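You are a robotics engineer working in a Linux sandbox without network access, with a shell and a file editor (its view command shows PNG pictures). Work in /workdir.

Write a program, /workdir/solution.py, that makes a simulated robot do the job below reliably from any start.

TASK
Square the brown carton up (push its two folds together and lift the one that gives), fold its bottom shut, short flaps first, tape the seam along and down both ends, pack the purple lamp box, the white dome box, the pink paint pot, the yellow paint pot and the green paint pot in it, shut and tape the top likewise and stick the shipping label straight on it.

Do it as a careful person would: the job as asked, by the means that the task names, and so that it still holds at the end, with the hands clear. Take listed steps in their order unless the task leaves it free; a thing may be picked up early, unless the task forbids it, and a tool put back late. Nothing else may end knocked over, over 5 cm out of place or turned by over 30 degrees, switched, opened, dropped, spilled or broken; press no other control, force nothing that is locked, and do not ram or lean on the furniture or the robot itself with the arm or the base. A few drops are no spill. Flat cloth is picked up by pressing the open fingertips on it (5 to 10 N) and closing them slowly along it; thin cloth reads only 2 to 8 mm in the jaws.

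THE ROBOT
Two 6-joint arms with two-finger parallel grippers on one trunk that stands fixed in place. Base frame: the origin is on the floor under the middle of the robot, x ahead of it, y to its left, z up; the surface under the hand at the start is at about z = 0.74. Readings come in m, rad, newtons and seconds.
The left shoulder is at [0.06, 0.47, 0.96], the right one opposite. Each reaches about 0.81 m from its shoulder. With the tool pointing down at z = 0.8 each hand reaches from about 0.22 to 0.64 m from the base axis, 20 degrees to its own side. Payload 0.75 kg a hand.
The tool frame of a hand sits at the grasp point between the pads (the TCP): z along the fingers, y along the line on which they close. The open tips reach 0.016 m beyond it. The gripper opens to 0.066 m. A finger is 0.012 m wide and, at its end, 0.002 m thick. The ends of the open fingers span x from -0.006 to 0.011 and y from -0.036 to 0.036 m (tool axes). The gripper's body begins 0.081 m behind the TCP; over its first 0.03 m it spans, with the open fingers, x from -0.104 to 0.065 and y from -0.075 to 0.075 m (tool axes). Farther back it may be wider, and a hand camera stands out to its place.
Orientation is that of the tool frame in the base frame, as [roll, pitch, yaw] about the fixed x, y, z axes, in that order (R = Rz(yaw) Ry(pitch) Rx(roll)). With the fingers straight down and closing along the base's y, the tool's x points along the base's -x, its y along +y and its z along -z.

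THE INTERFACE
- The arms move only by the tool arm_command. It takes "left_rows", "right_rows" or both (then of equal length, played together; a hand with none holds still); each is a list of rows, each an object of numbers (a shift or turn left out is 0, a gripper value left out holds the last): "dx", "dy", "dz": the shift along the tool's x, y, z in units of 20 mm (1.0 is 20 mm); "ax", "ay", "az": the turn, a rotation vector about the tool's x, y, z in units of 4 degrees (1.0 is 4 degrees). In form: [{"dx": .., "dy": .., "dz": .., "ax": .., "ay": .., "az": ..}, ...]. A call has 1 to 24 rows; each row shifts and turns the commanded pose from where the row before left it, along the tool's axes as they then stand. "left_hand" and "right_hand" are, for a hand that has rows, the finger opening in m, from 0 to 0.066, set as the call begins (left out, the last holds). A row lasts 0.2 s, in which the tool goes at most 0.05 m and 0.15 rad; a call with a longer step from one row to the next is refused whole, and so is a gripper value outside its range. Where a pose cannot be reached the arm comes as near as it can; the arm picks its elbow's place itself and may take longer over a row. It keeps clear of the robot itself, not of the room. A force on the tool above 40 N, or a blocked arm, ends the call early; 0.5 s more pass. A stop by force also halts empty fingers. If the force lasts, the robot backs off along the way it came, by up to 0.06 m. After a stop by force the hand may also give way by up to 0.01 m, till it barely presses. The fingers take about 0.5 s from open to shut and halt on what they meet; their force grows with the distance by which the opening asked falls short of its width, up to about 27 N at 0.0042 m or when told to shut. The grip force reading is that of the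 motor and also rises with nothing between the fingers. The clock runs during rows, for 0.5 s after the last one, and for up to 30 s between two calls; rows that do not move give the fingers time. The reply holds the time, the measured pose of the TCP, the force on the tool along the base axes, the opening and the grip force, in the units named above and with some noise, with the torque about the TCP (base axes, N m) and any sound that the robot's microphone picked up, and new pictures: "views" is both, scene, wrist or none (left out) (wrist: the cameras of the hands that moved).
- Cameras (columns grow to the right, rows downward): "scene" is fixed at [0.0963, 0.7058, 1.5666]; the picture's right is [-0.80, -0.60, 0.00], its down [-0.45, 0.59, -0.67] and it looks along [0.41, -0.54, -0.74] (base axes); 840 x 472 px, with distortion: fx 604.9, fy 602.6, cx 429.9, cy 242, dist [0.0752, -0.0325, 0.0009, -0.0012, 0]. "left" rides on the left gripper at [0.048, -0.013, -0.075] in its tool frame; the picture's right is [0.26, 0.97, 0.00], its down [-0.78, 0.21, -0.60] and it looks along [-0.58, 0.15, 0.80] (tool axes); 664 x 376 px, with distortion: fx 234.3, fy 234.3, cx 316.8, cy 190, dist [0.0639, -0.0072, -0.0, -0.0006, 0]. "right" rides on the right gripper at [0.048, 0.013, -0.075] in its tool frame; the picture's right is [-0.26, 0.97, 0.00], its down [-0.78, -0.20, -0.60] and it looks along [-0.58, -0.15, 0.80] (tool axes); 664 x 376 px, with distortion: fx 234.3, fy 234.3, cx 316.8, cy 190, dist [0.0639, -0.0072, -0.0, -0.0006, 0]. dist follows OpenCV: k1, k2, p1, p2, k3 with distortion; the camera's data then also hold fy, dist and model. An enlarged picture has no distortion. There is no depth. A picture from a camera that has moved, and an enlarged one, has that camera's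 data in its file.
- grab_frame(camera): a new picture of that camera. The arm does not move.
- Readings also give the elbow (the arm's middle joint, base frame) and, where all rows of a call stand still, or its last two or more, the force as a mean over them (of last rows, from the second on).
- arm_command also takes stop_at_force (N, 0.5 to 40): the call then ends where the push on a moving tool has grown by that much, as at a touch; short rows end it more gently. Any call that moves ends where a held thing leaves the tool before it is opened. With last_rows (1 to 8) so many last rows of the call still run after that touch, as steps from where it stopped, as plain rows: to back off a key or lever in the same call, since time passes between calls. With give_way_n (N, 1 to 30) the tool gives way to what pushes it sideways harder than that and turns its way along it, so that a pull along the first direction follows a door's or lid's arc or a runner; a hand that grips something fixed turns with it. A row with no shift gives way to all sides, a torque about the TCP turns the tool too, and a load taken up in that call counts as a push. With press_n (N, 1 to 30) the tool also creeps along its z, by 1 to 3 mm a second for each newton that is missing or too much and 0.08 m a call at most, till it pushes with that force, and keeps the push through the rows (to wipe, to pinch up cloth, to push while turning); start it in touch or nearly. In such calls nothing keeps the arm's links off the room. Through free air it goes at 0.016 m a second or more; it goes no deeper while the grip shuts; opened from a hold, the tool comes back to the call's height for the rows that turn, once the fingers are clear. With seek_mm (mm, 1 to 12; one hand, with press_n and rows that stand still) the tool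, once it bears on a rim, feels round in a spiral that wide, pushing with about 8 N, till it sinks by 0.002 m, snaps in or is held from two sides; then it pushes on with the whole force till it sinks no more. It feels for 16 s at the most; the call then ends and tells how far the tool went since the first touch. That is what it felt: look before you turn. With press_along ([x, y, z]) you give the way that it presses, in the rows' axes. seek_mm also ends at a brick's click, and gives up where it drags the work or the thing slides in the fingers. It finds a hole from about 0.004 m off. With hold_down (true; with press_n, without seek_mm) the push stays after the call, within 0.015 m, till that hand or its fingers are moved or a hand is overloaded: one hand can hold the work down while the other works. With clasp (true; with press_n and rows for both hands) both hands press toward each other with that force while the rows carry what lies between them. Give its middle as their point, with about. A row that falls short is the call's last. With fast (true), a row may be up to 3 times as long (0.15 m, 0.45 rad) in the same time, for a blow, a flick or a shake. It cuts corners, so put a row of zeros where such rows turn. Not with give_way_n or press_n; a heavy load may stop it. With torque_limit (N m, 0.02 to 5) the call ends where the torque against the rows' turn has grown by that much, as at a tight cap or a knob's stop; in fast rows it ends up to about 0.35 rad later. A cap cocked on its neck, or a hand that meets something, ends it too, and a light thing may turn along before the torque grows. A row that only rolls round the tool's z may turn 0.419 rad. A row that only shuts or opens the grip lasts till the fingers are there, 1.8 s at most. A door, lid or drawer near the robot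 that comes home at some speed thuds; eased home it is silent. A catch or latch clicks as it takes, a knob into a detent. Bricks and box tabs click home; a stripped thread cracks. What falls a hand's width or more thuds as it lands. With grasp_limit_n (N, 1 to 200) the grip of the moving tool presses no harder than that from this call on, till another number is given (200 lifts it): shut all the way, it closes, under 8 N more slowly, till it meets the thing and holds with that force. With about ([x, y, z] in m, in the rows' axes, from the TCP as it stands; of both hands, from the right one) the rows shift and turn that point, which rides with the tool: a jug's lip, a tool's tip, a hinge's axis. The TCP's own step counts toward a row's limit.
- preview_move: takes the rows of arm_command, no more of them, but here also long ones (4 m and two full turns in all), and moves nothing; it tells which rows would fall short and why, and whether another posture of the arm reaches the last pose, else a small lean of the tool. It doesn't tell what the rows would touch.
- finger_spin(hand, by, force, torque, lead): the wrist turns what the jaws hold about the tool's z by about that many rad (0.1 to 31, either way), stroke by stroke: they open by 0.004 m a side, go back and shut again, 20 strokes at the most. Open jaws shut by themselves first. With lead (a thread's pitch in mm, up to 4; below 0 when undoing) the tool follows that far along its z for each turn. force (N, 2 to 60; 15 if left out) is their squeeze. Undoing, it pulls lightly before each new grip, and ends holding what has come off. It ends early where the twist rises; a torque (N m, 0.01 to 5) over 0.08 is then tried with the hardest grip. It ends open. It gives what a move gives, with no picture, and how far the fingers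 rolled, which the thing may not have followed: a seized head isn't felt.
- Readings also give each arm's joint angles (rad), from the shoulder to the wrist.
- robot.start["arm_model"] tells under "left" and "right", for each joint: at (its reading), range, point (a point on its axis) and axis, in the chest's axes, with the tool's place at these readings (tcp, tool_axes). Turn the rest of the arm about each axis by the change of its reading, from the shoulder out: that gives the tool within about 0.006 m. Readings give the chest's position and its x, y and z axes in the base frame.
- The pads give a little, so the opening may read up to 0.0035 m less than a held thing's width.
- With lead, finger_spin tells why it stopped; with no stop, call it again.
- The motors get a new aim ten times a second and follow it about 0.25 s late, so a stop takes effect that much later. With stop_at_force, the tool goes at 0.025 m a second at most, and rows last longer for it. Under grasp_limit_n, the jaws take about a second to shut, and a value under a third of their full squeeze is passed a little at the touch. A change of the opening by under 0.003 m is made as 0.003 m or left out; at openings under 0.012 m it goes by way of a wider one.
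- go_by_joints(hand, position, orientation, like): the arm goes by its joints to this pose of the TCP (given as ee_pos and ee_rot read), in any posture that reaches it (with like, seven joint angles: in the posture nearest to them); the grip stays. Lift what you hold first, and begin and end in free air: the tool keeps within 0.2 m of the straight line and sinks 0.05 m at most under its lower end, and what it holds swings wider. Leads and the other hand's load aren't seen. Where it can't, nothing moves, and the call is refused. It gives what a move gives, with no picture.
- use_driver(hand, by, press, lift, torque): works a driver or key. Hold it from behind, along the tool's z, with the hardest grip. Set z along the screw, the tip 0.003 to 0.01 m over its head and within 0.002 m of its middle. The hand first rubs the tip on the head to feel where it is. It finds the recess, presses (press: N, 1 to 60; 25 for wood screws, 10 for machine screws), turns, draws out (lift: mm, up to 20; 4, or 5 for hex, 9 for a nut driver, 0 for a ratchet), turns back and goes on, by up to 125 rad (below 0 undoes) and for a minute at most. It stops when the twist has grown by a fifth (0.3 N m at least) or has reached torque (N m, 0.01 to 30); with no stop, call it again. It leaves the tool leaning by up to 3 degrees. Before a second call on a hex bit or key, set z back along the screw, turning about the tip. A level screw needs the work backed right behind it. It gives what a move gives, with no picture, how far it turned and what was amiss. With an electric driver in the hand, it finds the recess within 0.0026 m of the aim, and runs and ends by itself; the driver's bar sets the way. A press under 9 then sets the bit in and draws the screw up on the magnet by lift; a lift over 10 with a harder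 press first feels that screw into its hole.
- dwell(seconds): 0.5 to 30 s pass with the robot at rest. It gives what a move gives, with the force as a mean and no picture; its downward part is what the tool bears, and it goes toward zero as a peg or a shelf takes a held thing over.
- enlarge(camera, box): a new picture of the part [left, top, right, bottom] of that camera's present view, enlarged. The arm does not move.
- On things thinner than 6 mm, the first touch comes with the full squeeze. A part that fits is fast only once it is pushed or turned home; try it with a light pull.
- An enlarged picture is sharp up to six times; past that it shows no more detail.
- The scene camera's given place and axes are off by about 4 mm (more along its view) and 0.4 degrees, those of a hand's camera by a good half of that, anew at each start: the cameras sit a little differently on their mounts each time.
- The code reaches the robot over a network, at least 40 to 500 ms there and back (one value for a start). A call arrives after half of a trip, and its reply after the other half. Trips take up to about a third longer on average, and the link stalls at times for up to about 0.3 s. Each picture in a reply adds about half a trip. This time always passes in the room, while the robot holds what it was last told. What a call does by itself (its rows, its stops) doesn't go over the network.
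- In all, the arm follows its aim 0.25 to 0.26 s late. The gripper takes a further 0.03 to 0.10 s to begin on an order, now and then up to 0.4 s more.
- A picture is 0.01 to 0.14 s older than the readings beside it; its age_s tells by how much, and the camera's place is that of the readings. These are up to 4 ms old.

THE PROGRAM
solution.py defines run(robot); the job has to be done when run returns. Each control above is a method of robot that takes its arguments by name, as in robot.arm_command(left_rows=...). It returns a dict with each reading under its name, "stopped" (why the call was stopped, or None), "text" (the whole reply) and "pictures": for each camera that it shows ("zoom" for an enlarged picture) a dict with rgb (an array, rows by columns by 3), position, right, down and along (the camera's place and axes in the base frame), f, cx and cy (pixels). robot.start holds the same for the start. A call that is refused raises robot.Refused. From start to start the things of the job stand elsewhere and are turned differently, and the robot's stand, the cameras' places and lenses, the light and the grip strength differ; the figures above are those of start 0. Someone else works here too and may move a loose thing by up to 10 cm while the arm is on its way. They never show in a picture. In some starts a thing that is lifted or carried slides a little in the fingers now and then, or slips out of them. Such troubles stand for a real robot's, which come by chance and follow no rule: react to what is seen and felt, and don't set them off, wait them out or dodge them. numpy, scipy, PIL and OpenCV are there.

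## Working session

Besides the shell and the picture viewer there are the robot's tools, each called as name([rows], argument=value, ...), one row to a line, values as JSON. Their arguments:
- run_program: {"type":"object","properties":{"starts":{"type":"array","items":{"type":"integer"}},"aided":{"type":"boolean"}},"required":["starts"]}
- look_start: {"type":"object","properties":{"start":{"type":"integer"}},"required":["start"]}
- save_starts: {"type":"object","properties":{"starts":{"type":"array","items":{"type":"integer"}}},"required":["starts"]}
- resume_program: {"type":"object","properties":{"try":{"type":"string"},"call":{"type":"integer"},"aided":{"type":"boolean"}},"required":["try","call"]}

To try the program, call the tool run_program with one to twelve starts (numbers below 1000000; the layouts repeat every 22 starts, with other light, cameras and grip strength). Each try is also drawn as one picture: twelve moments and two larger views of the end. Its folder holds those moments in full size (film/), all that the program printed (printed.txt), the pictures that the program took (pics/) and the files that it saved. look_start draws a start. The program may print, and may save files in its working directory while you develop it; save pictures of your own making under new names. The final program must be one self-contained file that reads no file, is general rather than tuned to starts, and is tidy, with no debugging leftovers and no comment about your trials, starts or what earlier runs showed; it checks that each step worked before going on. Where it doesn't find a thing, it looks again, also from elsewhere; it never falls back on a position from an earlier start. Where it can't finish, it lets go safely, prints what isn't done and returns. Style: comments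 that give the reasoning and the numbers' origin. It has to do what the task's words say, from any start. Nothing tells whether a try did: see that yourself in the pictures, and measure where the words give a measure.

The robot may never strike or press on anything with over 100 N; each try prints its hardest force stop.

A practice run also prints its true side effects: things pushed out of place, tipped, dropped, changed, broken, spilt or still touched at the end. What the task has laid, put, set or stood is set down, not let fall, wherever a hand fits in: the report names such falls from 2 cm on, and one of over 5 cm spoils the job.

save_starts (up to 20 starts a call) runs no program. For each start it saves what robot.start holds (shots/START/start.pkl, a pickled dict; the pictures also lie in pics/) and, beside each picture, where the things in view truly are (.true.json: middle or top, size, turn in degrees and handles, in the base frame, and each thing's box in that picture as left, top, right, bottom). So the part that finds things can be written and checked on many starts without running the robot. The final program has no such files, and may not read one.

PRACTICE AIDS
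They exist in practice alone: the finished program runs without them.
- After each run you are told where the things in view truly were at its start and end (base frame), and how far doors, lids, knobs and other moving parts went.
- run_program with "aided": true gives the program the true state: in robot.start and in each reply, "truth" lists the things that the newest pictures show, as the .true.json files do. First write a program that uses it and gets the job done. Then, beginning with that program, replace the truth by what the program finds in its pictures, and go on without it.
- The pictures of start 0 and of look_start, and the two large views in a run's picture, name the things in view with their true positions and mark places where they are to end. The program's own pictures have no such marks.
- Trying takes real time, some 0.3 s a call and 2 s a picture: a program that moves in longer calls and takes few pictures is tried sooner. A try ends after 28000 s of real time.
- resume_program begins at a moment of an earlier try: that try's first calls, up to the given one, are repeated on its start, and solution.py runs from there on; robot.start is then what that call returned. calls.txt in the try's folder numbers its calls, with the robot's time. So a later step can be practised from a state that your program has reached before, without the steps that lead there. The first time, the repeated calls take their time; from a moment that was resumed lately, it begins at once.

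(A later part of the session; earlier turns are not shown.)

```bash
cd /workdir; cat src/k_flaps.py
```

```text
# ---------------------------------------------------------------- the flaps

class Folding(Turning):

    def flap_track(self, hand, wall, opposite, angles, radius):
        """Joint angles with which the shut fingers push a flap through these angles."""
        end, sense, stages = self.carton.end_up, np.sign(angles[-1] - angles[0]), []
        inward = self.carton.wall(wall)[0].R[:, 1]
        other_half = Slab(Pose(self.carton.deck.p + inward * 0.2 + Z * 0.1, axes_zy(Z, inward)), (0.15, 0.2, 0.25))
        room, to_other = self.obstacles(hand, ["carton"], other_arm=False), self.gaps(hand, [other_half], 0)
        entry = [(angles[0], 0.03, 0.015)] if sense > 0 else [(angles[0], 0.018, 0.05), (angles[0], 0.018, 0)]
        for angle, off, up in entry + [(angle, 0, 0) for angle in angles]:
            carton = self.carton.folded({(wall, end): angle, (opposite, end): angle})
            frame, _ = carton.flap(wall, end)
            # Where the tips cannot get at the flap's face, the fingers' flank may push its edge.
            flank = angle < -10 if sense > 0 else angle > -40
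            push, R = sense * frame.R[:, 1], carton.deck.R @ leanings()
            R = R[R[..., 2] @ push > (-0.3 if flank else 0.35)]
            own = [slab for slab in carton.slabs() if slab.name in ((wall, end), (wall, 0))]
            to_own = self.gaps(hand, own, 0, tips=2)
            to_rest = self.gaps(hand, room + [slab for slab in carton.slabs() if slab.name not in ((wall, end), (wall, 0))], 0)
            least = (0.004 if up else -0.002) if off else -0.016 if flank else -0.0025
            stages.append((touching(frame((0, -sense * (BOARD / 2 + off), radius + up)), push, R), 0.5 * (1 - R[..., 2] @ push),
                           lambda q, a=to_own, b=to_rest, least=least:
                           crowding(a(q), least, max(least, -0.003) + 0.006) / 4 + crowding(b(q), 0.003)
                           + crowding(to_other(q), 0.008, 0.016)))
        track, cost = best_chain(self.arms[hand], stages)
        log("flap", hand, wall, round(cost, 2), [np.round(self.carton.deck.R.T @ forward(hand, q).R[:, 2], 1).tolist() for q in track])
        return track

    def push_flaps(self, walls, angles, radius, rest, force):
        """Fold two facing flaps together, so that their pushes cancel, and let their creases set."""
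        end, sense = self.carton.end_up, np.sign(angles[-1] - angles[0])
        walls = dict(zip(HANDS, sorted(walls, key=lambda name: -self.carton.wall(name)[0].p[1])))
        tracks = {hand: self.flap_track(hand, walls[hand], walls[OTHER[hand]], angles, radius) for hand in HANDS}
        for hand in HANDS:
            self.go(hand, tracks[hand][0], 0.0)
        self.confirm_carton()
        poses = {hand: [forward(hand, q) for q in track] for hand, track in tracks.items()}
        self.move(poses["left"][1:], poses["right"][1:], speed=0.06, spin=25)
        # The creases hold the soft arms back, so these lean on harder till the tips are there.
        pushes = {hand: sense * self.carton.folded({(wall, end): angles[-1]}).flap(wall, end)[0].R[:, 1] for hand, wall in walls.items()}
        forces = dict.fromkeys(HANDS, 0.0)
        for _ in range(4):
            lags = {hand: (poses[hand][-1](TIP) - self.at(hand)(TIP)) @ pushes[hand] for hand in HANDS}
            log("lags", np.round([lag * 1000 for lag in lags.values()], 1), np.round(list(forces.values()), 1))
            if max(lags.values()) < 0.002 or max(forces.values()) >= force:
                break
            forces = {hand: np.clip(forces[hand] + lags[hand] * 600, 0, force) for hand in HANDS}
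            self.move(*(self.arms[hand].pressing(tracks[hand][-1], forces[hand] * pushes[hand]) for hand in HANDS), speed=0.03, hold=1)
        self.note("pushed")
        self.call("dwell", seconds=15)
        # The hands go back the same way until the flaps have left them, and then up.
        back = [i - len(angles) for i, angle in enumerate(angles) if sense * (angle - rest) > -30][::-1][1:]
        self.move(*([poses[hand][i] for i in back] + [poses[hand][back[-1]].shifted(Z * 0.04)] for hand in HANDS), speed=0.06, spin=25)
        self.carton = self.carton.folded({(wall, end): rest for wall in walls.values()})
        if max(lags.values()) > 0.015:
            raise Trouble("a flap does not give")

    def long_flaps(self):
        return [self.carton.flaps[wall, self.carton.end_up] for wall in LONG_WALLS]

    def splay(self):
        """Bend the long flaps outward, since a hand does not fit between them."""
        if max(self.long_flaps()) > -30:
            self.push_flaps(LONG_WALLS, (0, -20, -40, -60, -78), 0.062, -44, 0)

    def fold_short_flaps(self):
        self.push_flaps(SHORT_WALLS, (-5, 20, 45, 70, 90, 110, 125, 140, 150), 0.05, 90, 14)

    def fold_long_flaps(self):
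        splayed = min(self.long_flaps())
        self.push_flaps(LONG_WALLS, (*np.arange(splayed - 5, -14, 15), -5, 20, 45, 70, 97), 0.06, 53, 0)
```

```bash
cd /workdir; cat src/h_carry.py
```

```text
# ------------------------------------------------------- moving the goods

WORK_SPACE = [block((200, 640), (-220, 250), (740, 800))]
# For each of the goods its place on the carton's floor and where it comes down (mm, along and across
# the seam), and its turns. The short flaps swing in to 54 mm from the middle while they are creased.
SLOTS = {"lamp": ((-31, -30), (-27, -20), (90,)), "dome": ((25, -57), (30, -47), (0,)), "pink": ((21, -6), (28, 6), (0,)),
         "yellow": ((28, 42), (30, 53), (0,)), "green": ((-24, 58), (-29, 54), (0,))}
WIDTHS = {"gun": 0.023, **{name: SIZES[name][1] / 1000 for name in ITEMS}}
GRIP_DEPTH = 0.013                # the fingertips go this far below a thing's top; higher up the fingers are thick


class Carrying(Cell):

    def plan_carry(self, name, goals, price, aside, leans):
        """The best hand, opening and grip to move a thing to one of these poses, and the tracks at both ends."""
        width, height = np.array(SIZES[name][1:]) / 1000
        spins = Pose(R=turn(Z, np.arange(0, 360, SYMMETRY[name])))
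        which, spin = grid(np.arange(len(goals.p)), np.arange(len(spins.p)))
        picks, places, found = self.things[name] * spins, goals[which] * spins[spin], []
        for hand in HANDS:
            arm, others = self.arms[hand], self.obstacles(hand, [name], other_arm=False)
            fingers, body = (self.gaps(hand, others, width + 0.006, tips=tips) for tips in (0, len(FINGER)))
            for lean, play in zip(*grid(leans, [0.02, 0.01])):
                grip, opening = tip_at(Z * (height / 2 - GRIP_DEPTH), turn(Y, lean) @ DOWN), min(width + play, OPEN)
                take, put, empty = picks * grip, places * grip, self.gaps(hand, others, opening, tips=1)
                try:
                    _, pick, one = best_track(arm, stack([take.shifted(Z * 0.06), take]), lambda q, k: crowding(empty(q), 0.001, 0.012))
                    _, place, two = best_track(arm, stack([put.shifted(aside + Z * up) for up in (self.headroom(), 0.04, 0)] + [put]),
                                               lambda q, k: crowding(fingers(q), -0.005, 0.004) / 3 + crowding(body(q), 0.002, 0.016),
                                               np.resize(price, len(goals.p))[which], near=pick[1])
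                    found.append((one + two + (lean / 30) ** 2 - 200 * play, hand, opening, grip, pick, place))
                    log("  carry", name, hand, lean, round(one, 2), round(two, 2))
                except Trouble:
                    pass
        if not found:
            raise Trouble(f"neither hand can move the {name}")
        return min(found, key=lambda f: f[0])[1:]

    def headroom(self):
        return 0.14 if self.carton.stands else 0.06

    def has(self, hand, name):
        """Whether the jaws stand at this thing's width. The pads give by up to 3.5 mm, and the gun may lever them apart."""
        return -0.006 < self.opening(hand) - WIDTHS[name] < (0.016 if name == "gun" else 0.004)

    def holds(self, hand, name):
        if not self.has(hand, name):
            raise Trouble(f"the {name} is not in the {hand} hand as it should be")

    def pick_up(self, hand, name, opening, grip, track):
        arm = self.arms[hand]
        self.go(hand, track[0], opening)
        take = self.see_thing(name, hand) * forward(hand, track[1])
        self.move(**{hand: take}, speed=0.08)
        self.settle(hand)
        self.grip(hand, 0.0)
        self.held(hand, name, "gripped")
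        self.holds(hand, name)
        self.see_thing(name, hand, in_jaws=True)
        self.taken = self.things.pop(name), arm.solve(take.shifted(Z * 0.06)), arm.q
        arm.carried, arm.load, arm.weight = name, placed(grip.inv(), PARTS[name]), (0.6, TIP)
        self.move(**{hand: take.shifted(Z * 0.06)}, speed=0.1)
        self.held(hand, name, "lifted")
        self.holds(hand, name)

    def set_down(self, hand, place, above, on, aside=np.zeros(3)):
        """Bring what the hand carries to its place; it comes down `aside` of that, and slides into it."""
        arm, goal = self.arms[hand], forward(hand, on)
        name = arm.carried
        self.go(hand, above)
        self.held(hand, name, "over")
        self.holds(hand, name)
        self.move(**{hand: goal.shifted(aside + Z * 0.045)}, speed=0.1)
        self.settle(hand)
        self.move(**{hand: [goal.shifted(aside + Z * 0.007), goal.shifted(Z * 0.004), goal]}, speed=0.04)
        self.held(hand, name, "placed")
        self.holds(hand, name)
        self.things[name] = place
        arm.unload()
        self.grip(hand, WIDTHS[name] + 0.007)
        self.move(**{hand: [goal.shifted(Z * 0.05), forward(hand, above)]}, speed=0.1)

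    def carry(self, name, goals, price=0.0, aside=np.zeros(3), leans=range(-40, 41, 10)):
        """Move a thing to the best of these poses. Tells which hand did it."""
        hand, opening, grip, pick, place = self.plan_carry(name, goals, price, aside, leans)
        self.park(OTHER[hand])
        self.pick_up(hand, name, opening, grip, pick)
        self.set_down(hand, forward(hand, place[-1]) * grip.inv(), place[0], place[-1], aside)
        return hand

    def clear(self, space):
        """Set aside those of the goods that stand in this space."""
        space = Shape.of([slab for slab in space if slab.corners()[:, 2].min() < TABLE + 0.06])

        def room(name, poses, others):
            parts = Shape.of(PARTS[name])
            return Shape(poses[:, None](parts.p), poses.R[:, None] @ parts.R, parts.half).gaps(others, 0.06)
        for name in sorted(set(ITEMS) - set(self.packed), key=lambda name: -abs(self.things[name].p[1])):
            here = self.things[name]
            if room(name, here[None], space)[0] > 0.012:
                continue
            x, y, yaw = grid(np.arange(self.edge + 0.03, 0.62, 0.015), np.arange(0.2, 0.56, 0.015) * np.sign(here.p[1]),
                             np.arange(0, SYMMETRY[name], 30))
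            spots = Pose(np.c_[x, y, 0 * x + here.p[2]], turn(Z, yaw))
            half = np.abs(spots.R[:, 0]) @ SIZES[name] / 2000
            price = (crowding(room(name, spots, space), 0.015, 0.03) + 4 * np.linalg.norm(spots.p - here.p, axis=1)
                     + crowding(room(name, spots, Shape.of(self.obstacles("left", (name, "carton"), other_arm=False)[1:])), 0.015, 0.055) / 3
                     + np.where(x - half > self.edge, 0, np.inf))
            best = np.argsort(price)[:6]
            log("clear", name, here.p, spots.p[best[0]], price[best[0]])
            self.carry(name, spots[best], price[best], leans=(-20, 0, 20))

    def pack(self, name):
        (x, y), way_down, yaws = SLOTS[name]
        deck, yaws = self.carton.deck, np.array(yaws)
        goals = deck * Pose((x / 1000, y / 1000, 2 * BOARD - 2 * DECK + SIZES[name][2] / 2000), turn(Z, yaws))
        hand = self.carry(name, goals, ((yaws - yaws.mean()) / 10) ** 2, deck.R @ vec(*np.subtract(way_down, (x, y)), 0) / 1000)
        seen = find_thing(name, [self.look(hand)], self.things[name])
        self.saw_thing(name, seen)
        self.packed[name] = deck.inv() * (seen or self.things[name])
        del self.things[name]
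```

```bash
cd /workdir; cat src/g_cell.py src/p_job.py
```

```text
# ------------------------------------------------------------ the work cell

ITEMS = ("lamp", "dome", "pink", "yellow", "green")

GUN = [block((-153, -22), (-29, -6), (-22, 18)), block((-17, 91), (-28, 46), (-29, 29)),
       block((0, 74), (-45, 63), (-29, 29)), block((-40, 95), (-47, 20), (-29, -25)),
       block((80, 122), (-56, 20), (-29, 27)), block((116, 152), (-66, -27), (-29, 27))]
ROLLER = vec(0.140, -0.054, 0)    # its radius is 12 mm
PARTS = {name: [Slab(Pose(), np.array(size) / 2000)] for name, size in SIZES.items()}
PARTS["gun"] = GUN
PARTS["feeder"] = [block((-60, 60), (-33, 85), (-75, -1))]       # in the frame of its label
PARTS["notice"] = [block((0, 100), (-215, 215), (0, 300), Pose(R=turn(Y, 15)))]
PARTS.update({pot: [Slab(Pose(R=turn(Z, a)), (0.023, 0.0095, 0.02)) for a in (0, 45, 90, 135)] for pot in ("pink", "yellow", "green")})


def placed(pose, slabs):
    return [Slab(pose * slab.pose, slab.half, slab.name) for slab in slabs]


def leanings(most=60, step=10, spin=15):
    """Tool axes that lean up to `most` degrees any way from straight down, at any roll."""
    a, b, roll = grid(np.arange(-most, most + 1, step), np.arange(-most, most + 1, step), np.arange(0, 360, spin))
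    near = np.hypot(a, b) <= most
    return from_rotvec(np.radians(np.c_[a, b, 0 * a][near])) @ turn(Z, roll[near]) @ DOWN


def tip_at(point, R):
    return Pose(point - R @ TIP, R)


def touching(point, push, R, opening=0.0):
    """The tool's pose when the foremost corner of its fingertips just touches a face."""
    corner = 0.0055 * np.abs(R[..., 0] @ push) + (opening / 2 + 0.002) * np.abs(R[..., 1] @ push)
    return tip_at(point - corner[..., None] * push, R)


def lookouts(hand):
    """Postures from which a hand's camera sees its side of the table."""
    side = vec(1, -SENSE[hand], 1)
    return [postures(hand, viewing(hand, p * side, target * side, roll))[0]
            for p, target, roll in (((0.36, 0.36, 1.0), (0.5, 0.38, TABLE), 0), ((0.42, 0.3, 1.02), (0.47, 0.5, TABLE), -70))]


# The fingers take the gun's handle as near the roll as they fit, to keep the lever of its weight short.
GUN_PINCH = vec(-0.033, -0.017, -0.007)
GUN_GRIP = tip_at(GUN_PINCH, DOWN @ turn(Z, 180))


class Cell(Rig):
    """The robot with what it knows of the things round it."""

    def __init__(self, robot):
        super().__init__(robot)
        self.blank()

    def blank(self):
        self.things = {}
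        self.packed = {}              # the things in and on the carton, in the frame of its deck
        self.carton = None
        self.room = list(ROOM)
        self.gun_held = GUN_GRIP.inv()
        self.gun_home = None
        self.fallen = set()           # things that have slipped out of a hand
        self.taken = None             # the pose of the thing last picked up, and the postures above and on it

    def contents(self):
        return [slab for name, pose in self.packed.items() for slab in placed(self.carton.deck * pose, PARTS[name])]

    def obstacles(self, hand, without=(), other_arm=True):
        slabs = self.room + self.contents() + [slab for name, pose in self.things.items() if name not in without
                             for slab in placed(pose, PARTS[name])]
        if self.carton and "carton" not in without:
            slabs = slabs + [slab for slab in self.carton.slabs() if slab.name not in without]
        if other_arm:
            other = self.left if hand == "right" else self.right
            slabs = slabs + self.sweep(other.hand, other.q, max(other.width, 0.02), other.load)
        return slabs

    @staticmethod
    def sweep(hand, q, opening, load=()):
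        """The boxes that an arm fills at these postures."""
        shape = Shape.arm(hand, q, opening, load)
        return [Slab(Pose(p, R), half) for ps, Rs in zip(shape.p, shape.R) for p, R, half in zip(ps, Rs, shape.half)]

    def gaps(self, hand, slabs, opening, load=None, tips=0):
        """A function that tells how near an arm comes to these boxes, or to itself, at postures."""
        fixed, load = Shape.of(slabs), self.arms[hand].load if load is None else load

        def least(q):
            shape = Shape.arm(hand, q, opening, load, tips)
            return np.minimum(shape.gaps(fixed, 0.04), self_gaps(shape))
        return least

    def go(self, hand, q, opening=None, speed=0.2, spin=38, without=()):
        """Take an arm to a posture by a clear way."""
        arm = self.arms[hand]
        arm.trim = np.zeros(6)
        clear = self.gaps(hand, self.obstacles(hand, without), max(self.opening(hand), opening or 0))

        def gaps(q):
            """The gun has to stay on edge, so tipping it by more than 25 degrees counts as coming close."""
            return np.minimum(clear(q), 0.067 - 0.1 * np.abs(forward(hand, q).R[:, 2, 2])) if arm.carried == "gun" else clear(q)
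        for tries_left in (2, 1, 0):
            try:
                return self.travel(hand, route(arm, q, gaps, plain=tries_left == 2), speed=speed, spin=spin, widths={hand: opening})
            except NoWay:
                log("REFUSED", hand, arm.q, q)
                if not tries_left:
                    raise

    def resting(self, hand):
        """A raised posture in which the arm hides least of the table from the scene camera."""
        eye = self.scene.given.p
        table = np.stack(grid(np.arange(0.28, 0.66, 0.06), np.arange(-0.56, 0.57, 0.07), [TABLE]), -1)
        station = np.stack(grid(np.arange(0.24, 0.61, 0.06), np.arange(-0.18, 0.19, 0.06), [0.8, 1.0]), -1)

        def cost(q):
            slabs = self.sweep(hand, q, OPEN)
            hidden = np.any([slab.crossed(eye, np.r_[table, station], 0.01) for slab in slabs], axis=0)
            return hidden.sum() - 8 * q[0] - 5 * q[1] + 1000 * (min(slab.distance(eye[None])[0] for slab in slabs) < 0.12)
        return min((vec(waist, lean, 1.5 - lean, 0, 1.4, 0) for waist in np.arange(-1.4, 0.3, 0.2) for lean in (-0.3, -0.55, -0.8)), key=cost)

    def park(self, hand, opening=None):
        if np.abs(self.arms[hand].q - self.rests[hand]).max() > 0.2:
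            self.go(hand, self.rests[hand], opening)

    def look_from(self, hand, q):
        return self.view(hand, self.move(**{hand: q}, speed=0.2, hold=1, views="wrist")["pictures"][hand])

    def table_views(self):
        return [self.look("scene", block((220, 750), sorted((k * -40, k * 680)), (740, 800)).corners()) for k in (1, -1)]

    def survey(self):
        """Calibrate the arms on the flat carton and find everything on the table."""
        self.rests = {hand: self.resting(hand) for hand in HANDS}
        for hand in HANDS:
            self.jump(hand, self.arms[hand].q - [0, 0.02, 0, 0, 0, 0])
        for _ in range(3):
            self.move(self.rests["left"], self.rests["right"], speed=0.2)
            whole = self.look("scene")
            place = find_flat_carton(whole)
            if place is None:
                self.rests = {hand: q - [0.3, 0, 0, 0, 0, 0] for hand, q in self.rests.items()}
                continue
            middle = vec(*place[:2], TABLE + 0.01)
            views = [self.look("scene", Slab(Pose(middle), (0.2, 0.27, 0)).corners())]
            sides = [whole] + self.table_views()
            for hand in HANDS:
                views += [self.look_from(hand, q) for q in calibration_postures(self.arms[hand], middle)]
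                sides += [self.look_from(hand, q) for q in lookouts(hand)]
                self.move(**{hand: self.rests[hand]}, speed=0.2)
            reads = {hand: arm.q - arm.offset for hand, arm in self.arms.items()}
            calibration = Calibration(self, views, place)
            shares = calibration.fit((45, 30, 18, 10, 5, 3))
            calibration.views = views = views + sides
            calibration.use(calibration.x)
            found = {name: find_thing(name, views[::-1]) for name in OUTLINES}
            for name in ("pink", "yellow", "green", "dome", "label"):
                if found[name]:
                    fits = [(view, *fit_thing(view, [likeness(view, name)], name, found[name].p)) for view in views
                            if view.inside(view.project(found[name].p), 10).all()]
                    top = Z * OUTLINES[name][0, 2]
                    calibration.tie(found[name].p[2] + top[2], [(view, pose.p + top) for view, fit, pose in fits if fit > 0.78])
            log("ties", [len(seen) for _, seen in calibration.sightings], calibration.disagreement().std(), np.round(shares, 2))
            calibration.fit((3, 3))
            log("ties", calibration.disagreement().std(), np.round(calibration.x * calibration.SPREAD, 4))
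            self.carton = calibration.use(calibration.x)
            for hand, arm in self.arms.items():
                arm.q = reads[hand] + arm.offset
            self.views = views
            # All views agree on the carton unless it was moved meanwhile.
            if shares.min() > 0.25:
                break
        else:
            raise Trouble("the flat carton was not found")
        self.things = {"notice": notice for notice in [find_notice(sides)] if notice}
        for name in OUTLINES:
            self.things[name] = find_thing(name, sides) or find_thing(name, views) or self.search(name)
        self.things["feeder"] = self.things["label"]
        self.bound_table()
        self.paint_out(whole)

    def paint_out(self, view):
        """Keep a view of the room without the flat carton, to know what else in it is brown."""
        outline = self.carton.middle(block((-220, 220), (0, 10), (-150, 150)).corners())
        view.rgb = cv2.fillConvexPoly(view.rgb.copy(), cv2.convexHull(view.project(outline).astype(np.int32)), (99, 99, 99))
        self.backdrop = view

    def bound_table(self):
        """The table reaches at least as far toward the robot as the things that stand on it."""
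        feet = [slab for name in (*ITEMS, "feeder") for slab in placed(self.things[name], PARTS[name])]
        self.edge = min([slab.corners()[:, 0].min() for slab in feet] + [slab.corners()[:, 0].min() + 0.015 for slab in self.carton.slabs()])

    def see_carton(self):
        """Measure the carton anew, with the angles of its long upper flaps once it stands."""
        view = self.look("scene", Slab(Pose(self.carton.middle.p), (0.26, 0.32, 0.14)).corners())
        arms = [slab for hand in HANDS for slab in self.sweep(hand, self.joints(hand), self.opening(hand), self.arms[hand].load)]
        things = [slab for name, pose in self.things.items() if name != "notice" for slab in placed(pose, PARTS[name])]
        silhouette = Silhouette(view, self.carton.middle.p, self.backdrop, arms + self.contents(), things)
        fits = [fit_carton(self.carton, silhouette)]
        # A good fit leaves 1 to 4 % in dispute.
        if silhouette.disagreement(fits[0]) > 0.055:
            fits += [fit_carton(guess, silhouette) for guess in seek_carton(self.carton, silhouette)]
        carton = min(fits, key=lambda fit: silhouette.disagreement(fit) + 0.02 * (fit is not fits[0]))
        if FLAT != carton.opened < 4.5:
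            carton = fit_carton(Carton(carton.pose), silhouette)
        self.saw(view, silhouette, carton)
        if silhouette.disagreement(carton) > 0.1:
            raise Trouble("the carton is not as it should be")
        self.carton = carton

    def confirm_carton(self):
        """Make sure, just before touching it, that the carton is still where the hands were sent."""
        expected = self.carton
        self.see_carton()
        distance, angle = expected.middle.gap(self.carton.middle)
        if distance > 0.008 or angle > 3:
            raise Trouble("the carton was moved")
        self.carton = expected

    def search(self, name, last=None):
        """Look for a thing from everywhere."""
        for hand in HANDS:
            self.park(hand)
        found = find_thing(name, self.table_views(), last)
        for hand in HANDS[::-1] if last and last.p[1] < 0 else HANDS:
            for q in lookouts(hand):
                if not found:
                    self.go(hand, q)
                    found = find_thing(name, [self.look(hand)], last)
            self.park(hand)
        if not found:
            raise Trouble(f"the {name} was not found")
        return found

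    def see_thing(self, name, hand, in_jaws=False):
        """Measure a thing anew with the camera of the hand that is taking it. Returns its shift."""
        last = self.things[name]
        seen = find_thing(name, [self.look(hand)], last)
        self.saw_thing(name, seen)
        if not seen and in_jaws:      # the fingers may hide it
            return Pose()
        self.things[name] = seen or self.search(name, last)
        distance, angle = last.gap(self.things[name])
        if not seen or distance > 0.01 or angle > 8:
            raise Trouble(f"the {name} was moved")
        return seen * last.inv()

    def look_round(self):
        """With the hands out of the way, see where the carton and the loose things are by now."""
        for hand in HANDS:
            self.park(hand)
        self.see_carton()
        views = self.table_views()
        for name in OUTLINES:
            if name in self.things:
                last = self.things[name]
                seen = find_thing(name, views, last)
                self.saw_round(name, seen)
                if seen and last.gap(seen)[0] > 0.012:
                    self.things[name] = seen
        self.things["feeder"] = self.things.get("label", self.things["feeder"])

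    def settle(self, hand):
        """Take out what the joints still lack of their aim."""
        arm = self.arms[hand]
        for _ in range(3):
            if self.at(hand).gap(arm.aim)[0] < 0.0015:
                break
            arm.trim = np.clip(arm.trim + 0.9 * (arm.q - self.joints(hand)), -0.03, 0.03)
            self.play({hand: [arm.q] * 2})

    def bears(self, hand):
        """The torque from outside on each joint, told by how far it is held off its aim."""
        return (self.joints(hand) - self.arms[hand].q) / GIVE


# ------------------------------------------------------------------ the job

TRIES = 5


class Job(Labelling):

    def withdraw(self):
        """Let go of everything safely and bring the hands clear."""
        for hand in HANDS:
            arm = self.arms[hand]
            if arm.carried and not self.has(hand, arm.carried):
                # It has slipped out, and is to be looked for below the hand.
                self.fallen.add(arm.carried)
                self.things[arm.carried] = self.taken[0].shifted((arm.aim.p - forward(hand, self.taken[2]).p) * [1, 1, 0])
                arm.unload()
            if np.abs(arm.q - self.rests[hand]).max() > 0.2 and not arm.carried:
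                arm.unload()
                self.grip(hand, min(self.opening(hand) + 0.012, OPEN))
                self.back_off(hand)
        for hand in HANDS:
            if self.arms[hand].carried:
                self.back_off(hand)
                self.park(OTHER[hand])
                if self.arms[hand].carried == "gun":
                    self.put_gun_back()
                else:
                    self.set_down(hand, *self.taken)

    def back_off(self, hand):
        """Draw a hand back along its fingers or upward, whichever has more room."""
        arm, here = self.arms[hand], self.at(hand)
        outward = np.array([unit(Z * up - here.R[:, 2] * (1 - up)) for up in ((1,) if arm.carried else (0, 0.3, 0.6, 1))])
        gaps = self.gaps(hand, self.obstacles(hand), self.opening(hand))
        try:
            track = best_track(arm, stack([here.shifted(outward * way) for way in (0.02, 0.06)]),
                               lambda q, k: 4 - 100 * gaps(q), near=50 * arm.q)[1]
            self.move(**{hand: forward(hand, track[-1])}, speed=0.06)
        except Trouble:
            pass

    def attempt(self, step, *arguments):
        """Do a step from a fresh look at the table; if it goes wrong, let go and begin it again."""
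        for tries_left in range(TRIES)[::-1]:
            try:
                self.look_round()
                self.save(f"{step.__name__}{''.join(map(str, arguments))}_{self.carton.end_up * self.carton.stands}_{TRIES - 1 - tries_left}")
                if step != self.square:
                    self.clear(WORK_SPACE)
                return step(*arguments)
            except Trouble as trouble:
                print(f"Trouble: {trouble}.")
                self.trouble(trouble)
                self.withdraw()
                if not tries_left:
                    raise

    def steps(self):
        """What is to be done, in order: its words, its method and that method's arguments."""
        def shutting(end):
            return [(f"fold the short {end} flaps", self.fold_short_flaps), (f"fold the long {end} flaps", self.fold_long_flaps),
                    (f"tape the {end}", self.tape)]
        return [("square the carton", self.square), ("stand it bottom up", self.stand_up, -1), *shutting("bottom"),
                ("lay it on its side", self.lay_down), ("stand it upright", self.stand_up, 1), ("spread its long flaps", self.splay),
                *[(f"pack the {name} {'box' if name in ('lamp', 'dome') else 'pot'}", self.pack, name) for name in ITEMS],
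                *shutting("top"), ("stick the label on", self.label)]


def run(robot):
    job = Job(robot)
    steps = job.steps()
    try:
        job.survey()
        while steps:
            job.attempt(*steps[0][1:])
            steps.pop(0)
        print("The carton is packed, taped and labelled.")
    except Trouble as trouble:
        print(f"Stopped, as {trouble}. Not done: {', '.join(step[0] for step in steps)}.")
        for hand in HANDS:
            with suppress(Trouble):
                job.park(hand)
```

```bash
cd /workdir; cat src/b_rig.py src/c_carton.py
```

```text
# ------------------------------------------------------------------ motion

# A moving joint trails its aim by its friction, and sags under its load; both were measured from
# the readings of slow moves (degrees, and degrees per N m of weight's torque).
FRICTION = np.radians(vec(0.20, 0.65, 0.35, 0.20, 0.27, 0.20))
FRICTION_BY_LOAD = np.radians(vec(0, 0.075, 0.03, 0, 0, 0))
SAG = np.radians(vec(0, 0.21, 0.07, 0.3, 0.3, 0))
GIVE = np.radians(vec(0.3, 0.21, 0.09, 0.3, 0.3, 4.5))       # how far a joint yields to 1 N m from outside
OPEN = 0.066
TIP = vec(0.0045, 0, 0.016)       # midway between the fingertips, in the tool's frame
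DOWN = axes_zy(-Z, Y)


class Arm:
    """One arm. Poses and joint angles here are the true ones: the readings plus `offset`."""

    def __init__(self, hand):
        self.hand = hand
        self.offset = np.zeros(6)     # true joint angles less their readings
        self.mount = Pose()           # the hand camera's true place, in its given frame
        self.q = None                 # joint angles last aimed at
        self.drive = np.zeros(6)      # which way each joint was last driven, from -1 to 1
        self.trim = np.zeros(6)       # further lead, learnt from the readings while settling
        self.sent = None              # the pose that the robot holds as its command
        self.width = OPEN
        self.unload()

    def unload(self):
        self.carried = None           # the name of what it carries
        self.load = []                # the boxes of that, in the tool's frame
        self.weight = (0.0, TIP)      # its weight (N), and where that acts

    @property
    def aim(self):
        return forward(self.hand, self.q)

    def slack(self, q):
        """How far (rad) the joints are from their stops; a straight elbow counts as a stop."""
        read = q - self.offset
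        return min(np.min(read - JOINT_MIN), np.min(JOINT_MAX - read), read[2] - 0.25)

    def bend(self, q):
        return q[4] - self.offset[4]

    def solve(self, pose, near=None):
        q = nearest_posture(self.hand, pose, self.q if near is None else near)
        if q is None or self.slack(q) < 0.02:
            raise Trouble(f"the {self.hand} hand cannot reach {np.round(pose.p, 3)}")
        return q

    def pressing(self, q, force, point=TIP):
        """The angles to aim at so that, held at q by what it touches, the tool exerts this force."""
        return q + GIVE * force_torque(self.hand, q, force, point)

    def command(self, q):
        """The pose to command so that the arm comes to the joint angles q."""
        # A joint's lead swings over within a tenth of a degree of travel the other way.
        self.drive = np.clip(self.drive + (q - self.q) / np.radians(0.1), -1, 1)
        self.q = q
        own, carried = gravity_torque(self.hand, q), force_torque(self.hand, q, -Z * self.weight[0], self.weight[1])
        lead = self.drive * (FRICTION + FRICTION_BY_LOAD * np.abs(own + carried)) - SAG * own - GIVE * carried + self.trim
        read = np.clip(q - self.offset + lead, JOINT_MIN + 0.005, JOINT_MAX - 0.005)
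        read[2] = max(read[2], 0.21)
        return as_read(self.hand, read)

    def row(self, q):
        """The row of arm_command that leads on to q (its units are 20 mm and 4 degrees)."""
        target = self.command(q)
        # A swing of the lead can overrun a row's limit (50 mm, 8.6 degrees); the next row makes it up.
        excess = max(np.array(self.sent.gap(target)) / (0.049, 8.4))
        if excess > 1:
            target = self.sent.toward(target, 1 / excess)
        step, self.sent = self.sent.inv() * target, target
        values = np.r_[step.p / 0.02, np.degrees(rotvec(step.R)) / 4]
        return dict(zip(("dx", "dy", "dz", "ax", "ay", "az"), map(float, values)))


class Rig:
    """Both arms and the cameras, with the errors of their readings taken out."""

    def __init__(self, robot):
        self.robot = robot
        self.arms = {hand: Arm(hand) for hand in HANDS}
        self.left, self.right = self.arms["left"], self.arms["right"]
        self.scene = View(robot.start["pictures"]["scene"])
        self.scene_fix = Pose()       # the scene camera's true place, in its given frame
        self.reply = robot.start
        self.heard = ""               # the sounds since this was last emptied
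        for arm in self.arms.values():
            arm.q = self.joints(arm.hand)
            arm.width = self.reply[arm.hand + "_width"]

    def call(self, name, **arguments):
        try:
            reply = getattr(self.robot, name)(**arguments)
        except self.robot.Refused as refusal:
            raise NoWay(f"the robot refused a call ({refusal})") from None
        if "left_ee_pos" in reply:
            self.reply = reply
        self.heard += "".join(line for line in reply.get("text", "").splitlines() if line.startswith("heard"))
        return reply

    def read_joints(self, hand):
        return np.array(self.reply[hand + "_joint angles"], float)[[0, 1, 3, 4, 5, 6]]

    def joints(self, hand):
        return self.read_joints(hand) + self.arms[hand].offset

    def at(self, hand):
        """Where the tool truly is."""
        return forward(hand, self.joints(hand))

    def opening(self, hand):
        return self.reply[hand + "_width"]

    def jump(self, hand, q):
        """Go by joints. This also makes the robot's command known exactly, which rows never do."""
        arm = self.arms[hand]
        before, target = arm.q, arm.command(q)
        try:
            reply = self.call("go_by_joints", hand=hand, position=target.p.tolist(), like=np.insert(q - arm.offset, 2, 0.0).tolist(),
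                              orientation=Rotation.from_matrix(target.R).as_euler("xyz").tolist())
        except NoWay:
            arm.q = before
            raise
        arm.sent = target
        return reply

    def play(self, tracks, widths=None, **arguments):
        """Run lists of joint angles, one entry to a row of 0.2 s, for one hand or both."""
        for hand, track in tracks.items():
            arm = self.arms[hand]
            arguments[hand + "_rows"] = [arm.row(q) for q in track]
            if widths and widths.get(hand) is not None:
                arm.width = arguments[hand + "_hand"] = float(widths[hand])
        reply = self.call("arm_command", **arguments)
        if reply["stopped"] or "out of reach" in reply["text"]:
            self.after_stop(tracks, reply)
        return reply

    def after_stop(self, hands, reply):
        for hand in hands:
            arm = self.arms[hand]
            arm.q, arm.trim = self.joints(hand), np.zeros(6)
            self.jump(hand, arm.q)
        raise Trouble(f"a move was stopped ({reply['stopped'] or 'out of reach'})")

    def travel(self, hand, way, **options):
        """Go through postures by the joints. Rows cannot pass a straight wrist, so go_by_joints does that part."""
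        arm = self.arms[hand]
        for q in way:
            if arm.bend(arm.q) * arm.bend(q) > 0:
                self.move(**{hand: q}, **options)
            else:
                self.jump(hand, q)

    def move(self, left=None, right=None, speed=0.15, spin=35, hold=0, widths=None, by_joints=False, **options):
        """Take the hands through poses, in step with each other, easing in and out.

        speed is in m/s and spin in degrees/s. Between poses the tool goes straight, or with
        by_joints the joints do; then joint angles may be given in place of poses."""
        ways = {hand: way if isinstance(way, list) else [way]
                for hand, way in zip(HANDS, (left, right)) if way is not None}
        legs = max([len(way) for way in ways.values()], default=1)
        for hand in widths or {}:
            ways.setdefault(hand, [self.arms[hand].q])
        fine = {hand: self.trace(hand, way + way[-1:] * (legs - len(way)), by_joints) for hand, way in ways.items()}
        # The time for each fine step is set by whichever hand, or joint, needs longest for it.
        steps = np.full(len(next(iter(fine.values()))) - 1, 1e-6)
        for hand, track in fine.items():
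            poses = [forward(hand, q) for q in track]
            gaps = np.array([a.gap(b) for a, b in zip(poses, poses[1:])])
            swing = np.degrees(np.abs(np.diff(track, axis=0)).max(1))
            steps = np.max([steps, gaps[:, 0] / speed, gaps[:, 1] / spin, swing / (1.5 * spin)], axis=0)
        clock = np.r_[0, np.cumsum(steps)]
        # An abrupt start or stop makes the soft joints overshoot, and a load slip. The arms stop after each call.
        ramp = 1 + int(max(self.arms[hand].weight[0] for hand in ways))
        calls = int(np.ceil(clock[-1] / 0.2 / (22 - ramp)))
        rising = np.arange(1, np.ceil(clock[-1] / 0.2 / calls) + ramp + 1) / (ramp + 1)
        pace = np.minimum(1, np.minimum(rising, rising[::-1]))
        for k in range(calls):
            last = k == calls - 1
            times = (k + np.r_[np.cumsum(pace) / pace.sum(), np.ones(hold * last)]) / calls * clock[-1]
            reply = self.play({hand: np.array([np.interp(times, clock, joint) for joint in track.T]).T for hand, track in fine.items()},
                              widths, **(options if last else {}))
        return reply

    def trace(self, hand, way, by_joints, pieces=16):
        """Joint angles in fine steps along a way, from the present aim on."""
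        arm = self.arms[hand]
        track = [arm.q]
        for goal in way:
            begin = track[-1]
            shares = np.arange(1, pieces + 1) / pieces
            if by_joints or not isinstance(goal, Pose):
                end = arm.solve(goal, begin) if isinstance(goal, Pose) else goal
                track += [begin + (end - begin) * t for t in shares]
                continue
            for t in shares:
                track.append(arm.solve(forward(hand, begin).toward(goal, t), track[-1]))
                if np.abs(track[-1] - track[-2]).max() > 1.2:
                    raise Trouble(f"the {hand} wrist would have to flip on its way")
        return np.array(track)

    def grip(self, hand, width, **options):
        self.play({hand: [self.arms[hand].q] * 3}, {hand: width}, **options)
        return self.opening(hand)

    def look(self, camera, around=None):
        """A new picture; with points `around`, the scene camera's is enlarged to just hold them."""
        if around is None:
            return self.view(camera, self.call("grab_frame", camera=camera)["pictures"][camera])
        uv = self.scene.project(around, self.scene.given * self.scene_fix)
        box = np.r_[np.maximum(uv.min(0), 0), np.minimum(uv.max(0), self.scene.size - 1)]
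        return self.view(camera, self.call("enlarge", camera=camera, box=[int(v) for v in box])["pictures"]["zoom"])

    def view(self, camera, picture):
        """A picture just taken, with the true place of its camera and the arms as they stand in it."""
        view = View(picture)
        view.camera, view.read = camera, {hand: self.read_joints(hand) for hand in HANDS}
        view.opening = {hand: self.opening(hand) for hand in HANDS}
        if camera != "scene":
            view.given = as_read(camera, view.read[camera]).inv() * view.given
        self.place(view)
        return view

    def place(self, view):
        arm = self.arms.get(view.camera)
        view.pose = forward(arm.hand, view.read[arm.hand] + arm.offset) * view.given * arm.mount if arm else view.given * self.scene_fix


# ------------------------------------------------------- the carton's shape
# Measured on enlarged pictures of the flat carton. Its frame sits in the middle of the inner face
# of the "front" wall, the long one that lies on the table at first: x runs along that wall to the
# left, y across the tube to the "back" wall, z from the bottom flaps to the top flaps.

LONG, WIDE, BOARD = 0.24, 0.17, 0.004
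HALF_LONG_WALL, HALF_SHORT_WALL, FLAP, SLOT = 0.051, 0.047, 0.085, 0.003
DECK, STANDING = HALF_LONG_WALL + BOARD / 2, HALF_LONG_WALL + FLAP     # from the middle to a shut end, an open end
FLAT = 2.0                        # degrees that the flat carton stands open
SQUARE = 88.0                     # and that the squared one does; the play of its flaps leaves it a little short
WALLS = ("front", "left", "back", "right")
LONG_WALLS, SHORT_WALLS = WALLS[::2], WALLS[1::2]
LYING = np.c_[Y, Z, X]            # the frame's axes as the carton lies at first, turned straight


class Slab:
    """A box: its frame and half sizes."""

    def __init__(self, pose, half, name=""):
        self.pose, self.half, self.name = pose, np.array(half, float), name

    def corners(self):
        return self.pose(np.array([[i, j, k] for i in (-1, 1) for j in (-1, 1) for k in (-1, 1)]) * self.half)

    def crossed(self, eye, points, grow=0.0):
        """Whether the sight lines from the eye to the points pass through the box."""
        o = (eye - self.pose.p) @ self.pose.R
        d = (points - eye) @ self.pose.R
        d = np.where(np.abs(d) < 1e-9, 1e-9, d)
        a, b = (-self.half - grow - o) / d, (self.half + grow - o) / d
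        enter, leave = np.minimum(a, b).max(1), np.maximum(a, b).min(1)
        return (enter < leave) & (enter < 1) & (leave > 0)

    def distance(self, points):
        return np.linalg.norm(np.maximum(np.abs((points - self.pose.p) @ self.pose.R) - self.half, 0), axis=1)


class Carton:
    """The carton's place, how far it stands open, and how far each flap is folded in (degrees)."""

    def __init__(self, pose, opened=FLAT, flaps=None):
        self.pose, self.opened = pose, opened
        self.flaps = {(wall, end): 0.0 for wall in WALLS for end in (-1, 1)}
        self.flaps.update(flaps or {})

    def wall(self, name):
        """A wall's frame (x along it, y inward, z up the tube), half length and half height."""
        a = np.radians(self.opened)
        side = vec(-np.cos(a), np.sin(a), 0)
        start, along, length = {
            "front": (-X * LONG / 2, X, LONG), "left": (X * LONG / 2, side, WIDE),
            "back": (X * LONG / 2 + side * WIDE, -X, LONG), "right": (-X * LONG / 2 + side * WIDE, -side, WIDE)}[name]
        inward = np.cross(Z, along)
        frame = Pose(start + along * length / 2 - inward * BOARD / 2, np.c_[along, inward, Z])
        return self.pose * frame, length / 2, HALF_LONG_WALL if length == LONG else HALF_SHORT_WALL

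    def flap(self, name, end):
        """A flap's frame on its crease (z out along the flap, y inward) and half its length."""
        frame, half, height = self.wall(name)
        tilt = turn(X, -self.flaps[name, end])
        return frame * Pose(Z * end * height, tilt if end > 0 else turn(Y, 180) @ tilt), half - SLOT

    def folded(self, flaps):
        return Carton(self.pose, self.opened, {**self.flaps, **flaps})

    @property
    def middle(self):
        """The carton's axes at the middle of the tube."""
        return self.pose * Pose(turn(Z, -self.opened) @ -X * WIDE / 2)

    @property
    def stands(self):
        return abs(self.pose.R[2, 2]) > 0.7

    @property
    def shut(self):
        """Whether the bottom is taped, which also holds the tube square. Only taped flaps are at just 90 degrees."""
        return self.flaps["front", -1] == 90

    @property
    def end_up(self):
        return 1 if self.pose.R[2, 2] > 0 else -1

    @property
    def deck(self):
        """The middle of the upper end's outside once it is shut: x along the seam, z up."""
        return self.middle * Pose(R=turn(X, 90 - 90 * self.end_up)) * Pose(Z * DECK)

    def slabs(self):
        found = []
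        for name in WALLS:
            frame, half, height = self.wall(name)
            found.append(Slab(frame, (half, BOARD / 2, height), (name, 0)))
            for end in (-1, 1):
                frame, half = self.flap(name, end)
                found.append(Slab(frame * Pose(Z * FLAP / 2), (half, BOARD / 2, FLAP / 2), (name, end)))
        return found


def flat_carton(x, y, yaw):
    """The flat carton with the middle of its outline at x, y."""
    R = rot_z(yaw) @ LYING
    return Carton(Pose(vec(x, y, TABLE + BOARD) + R[:, 0] * WIDE / 2, R))


def upright_carton(x, y, yaw, end_up):
    """The squared carton on its open top flaps (end_up -1), or on its shut bottom (end_up 1)."""
    middle = Pose((x, y, TABLE + (DECK if end_up > 0 else STANDING)), rot_z(yaw) @ turn(X, 90 - 90 * end_up))
    shut = {(wall, -1): 90.0 for wall in WALLS} if end_up > 0 else {}
    return Carton(middle * Pose(turn(Z, -SQUARE) @ X * WIDE / 2), SQUARE, shut)


# ------------------------------------------------------------------ colours

def brownness(rgb):
    """Near 1 on card in any light, near 0 or below on the grey table and the black robot."""
    c = np.asarray(rgb, np.float32)
    r, g, b = c[..., 0], c[..., 1], c[..., 2]
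    # Card reads about (170, 130, 85): half its red is missing in blue, and green lies midway.
    tint = (r - b) / (r + 20)
    return tint / 0.42


def card_mask(rgb):
    c = np.asarray(rgb, np.float32)
    r, g, b = c[..., 0], c[..., 1], c[..., 2]
    share = (g - b) / np.maximum(r - b, 1)
    return (brownness(rgb) > 0.5) & (share > 0.3) & (share < 0.8) & (r > 45)
```

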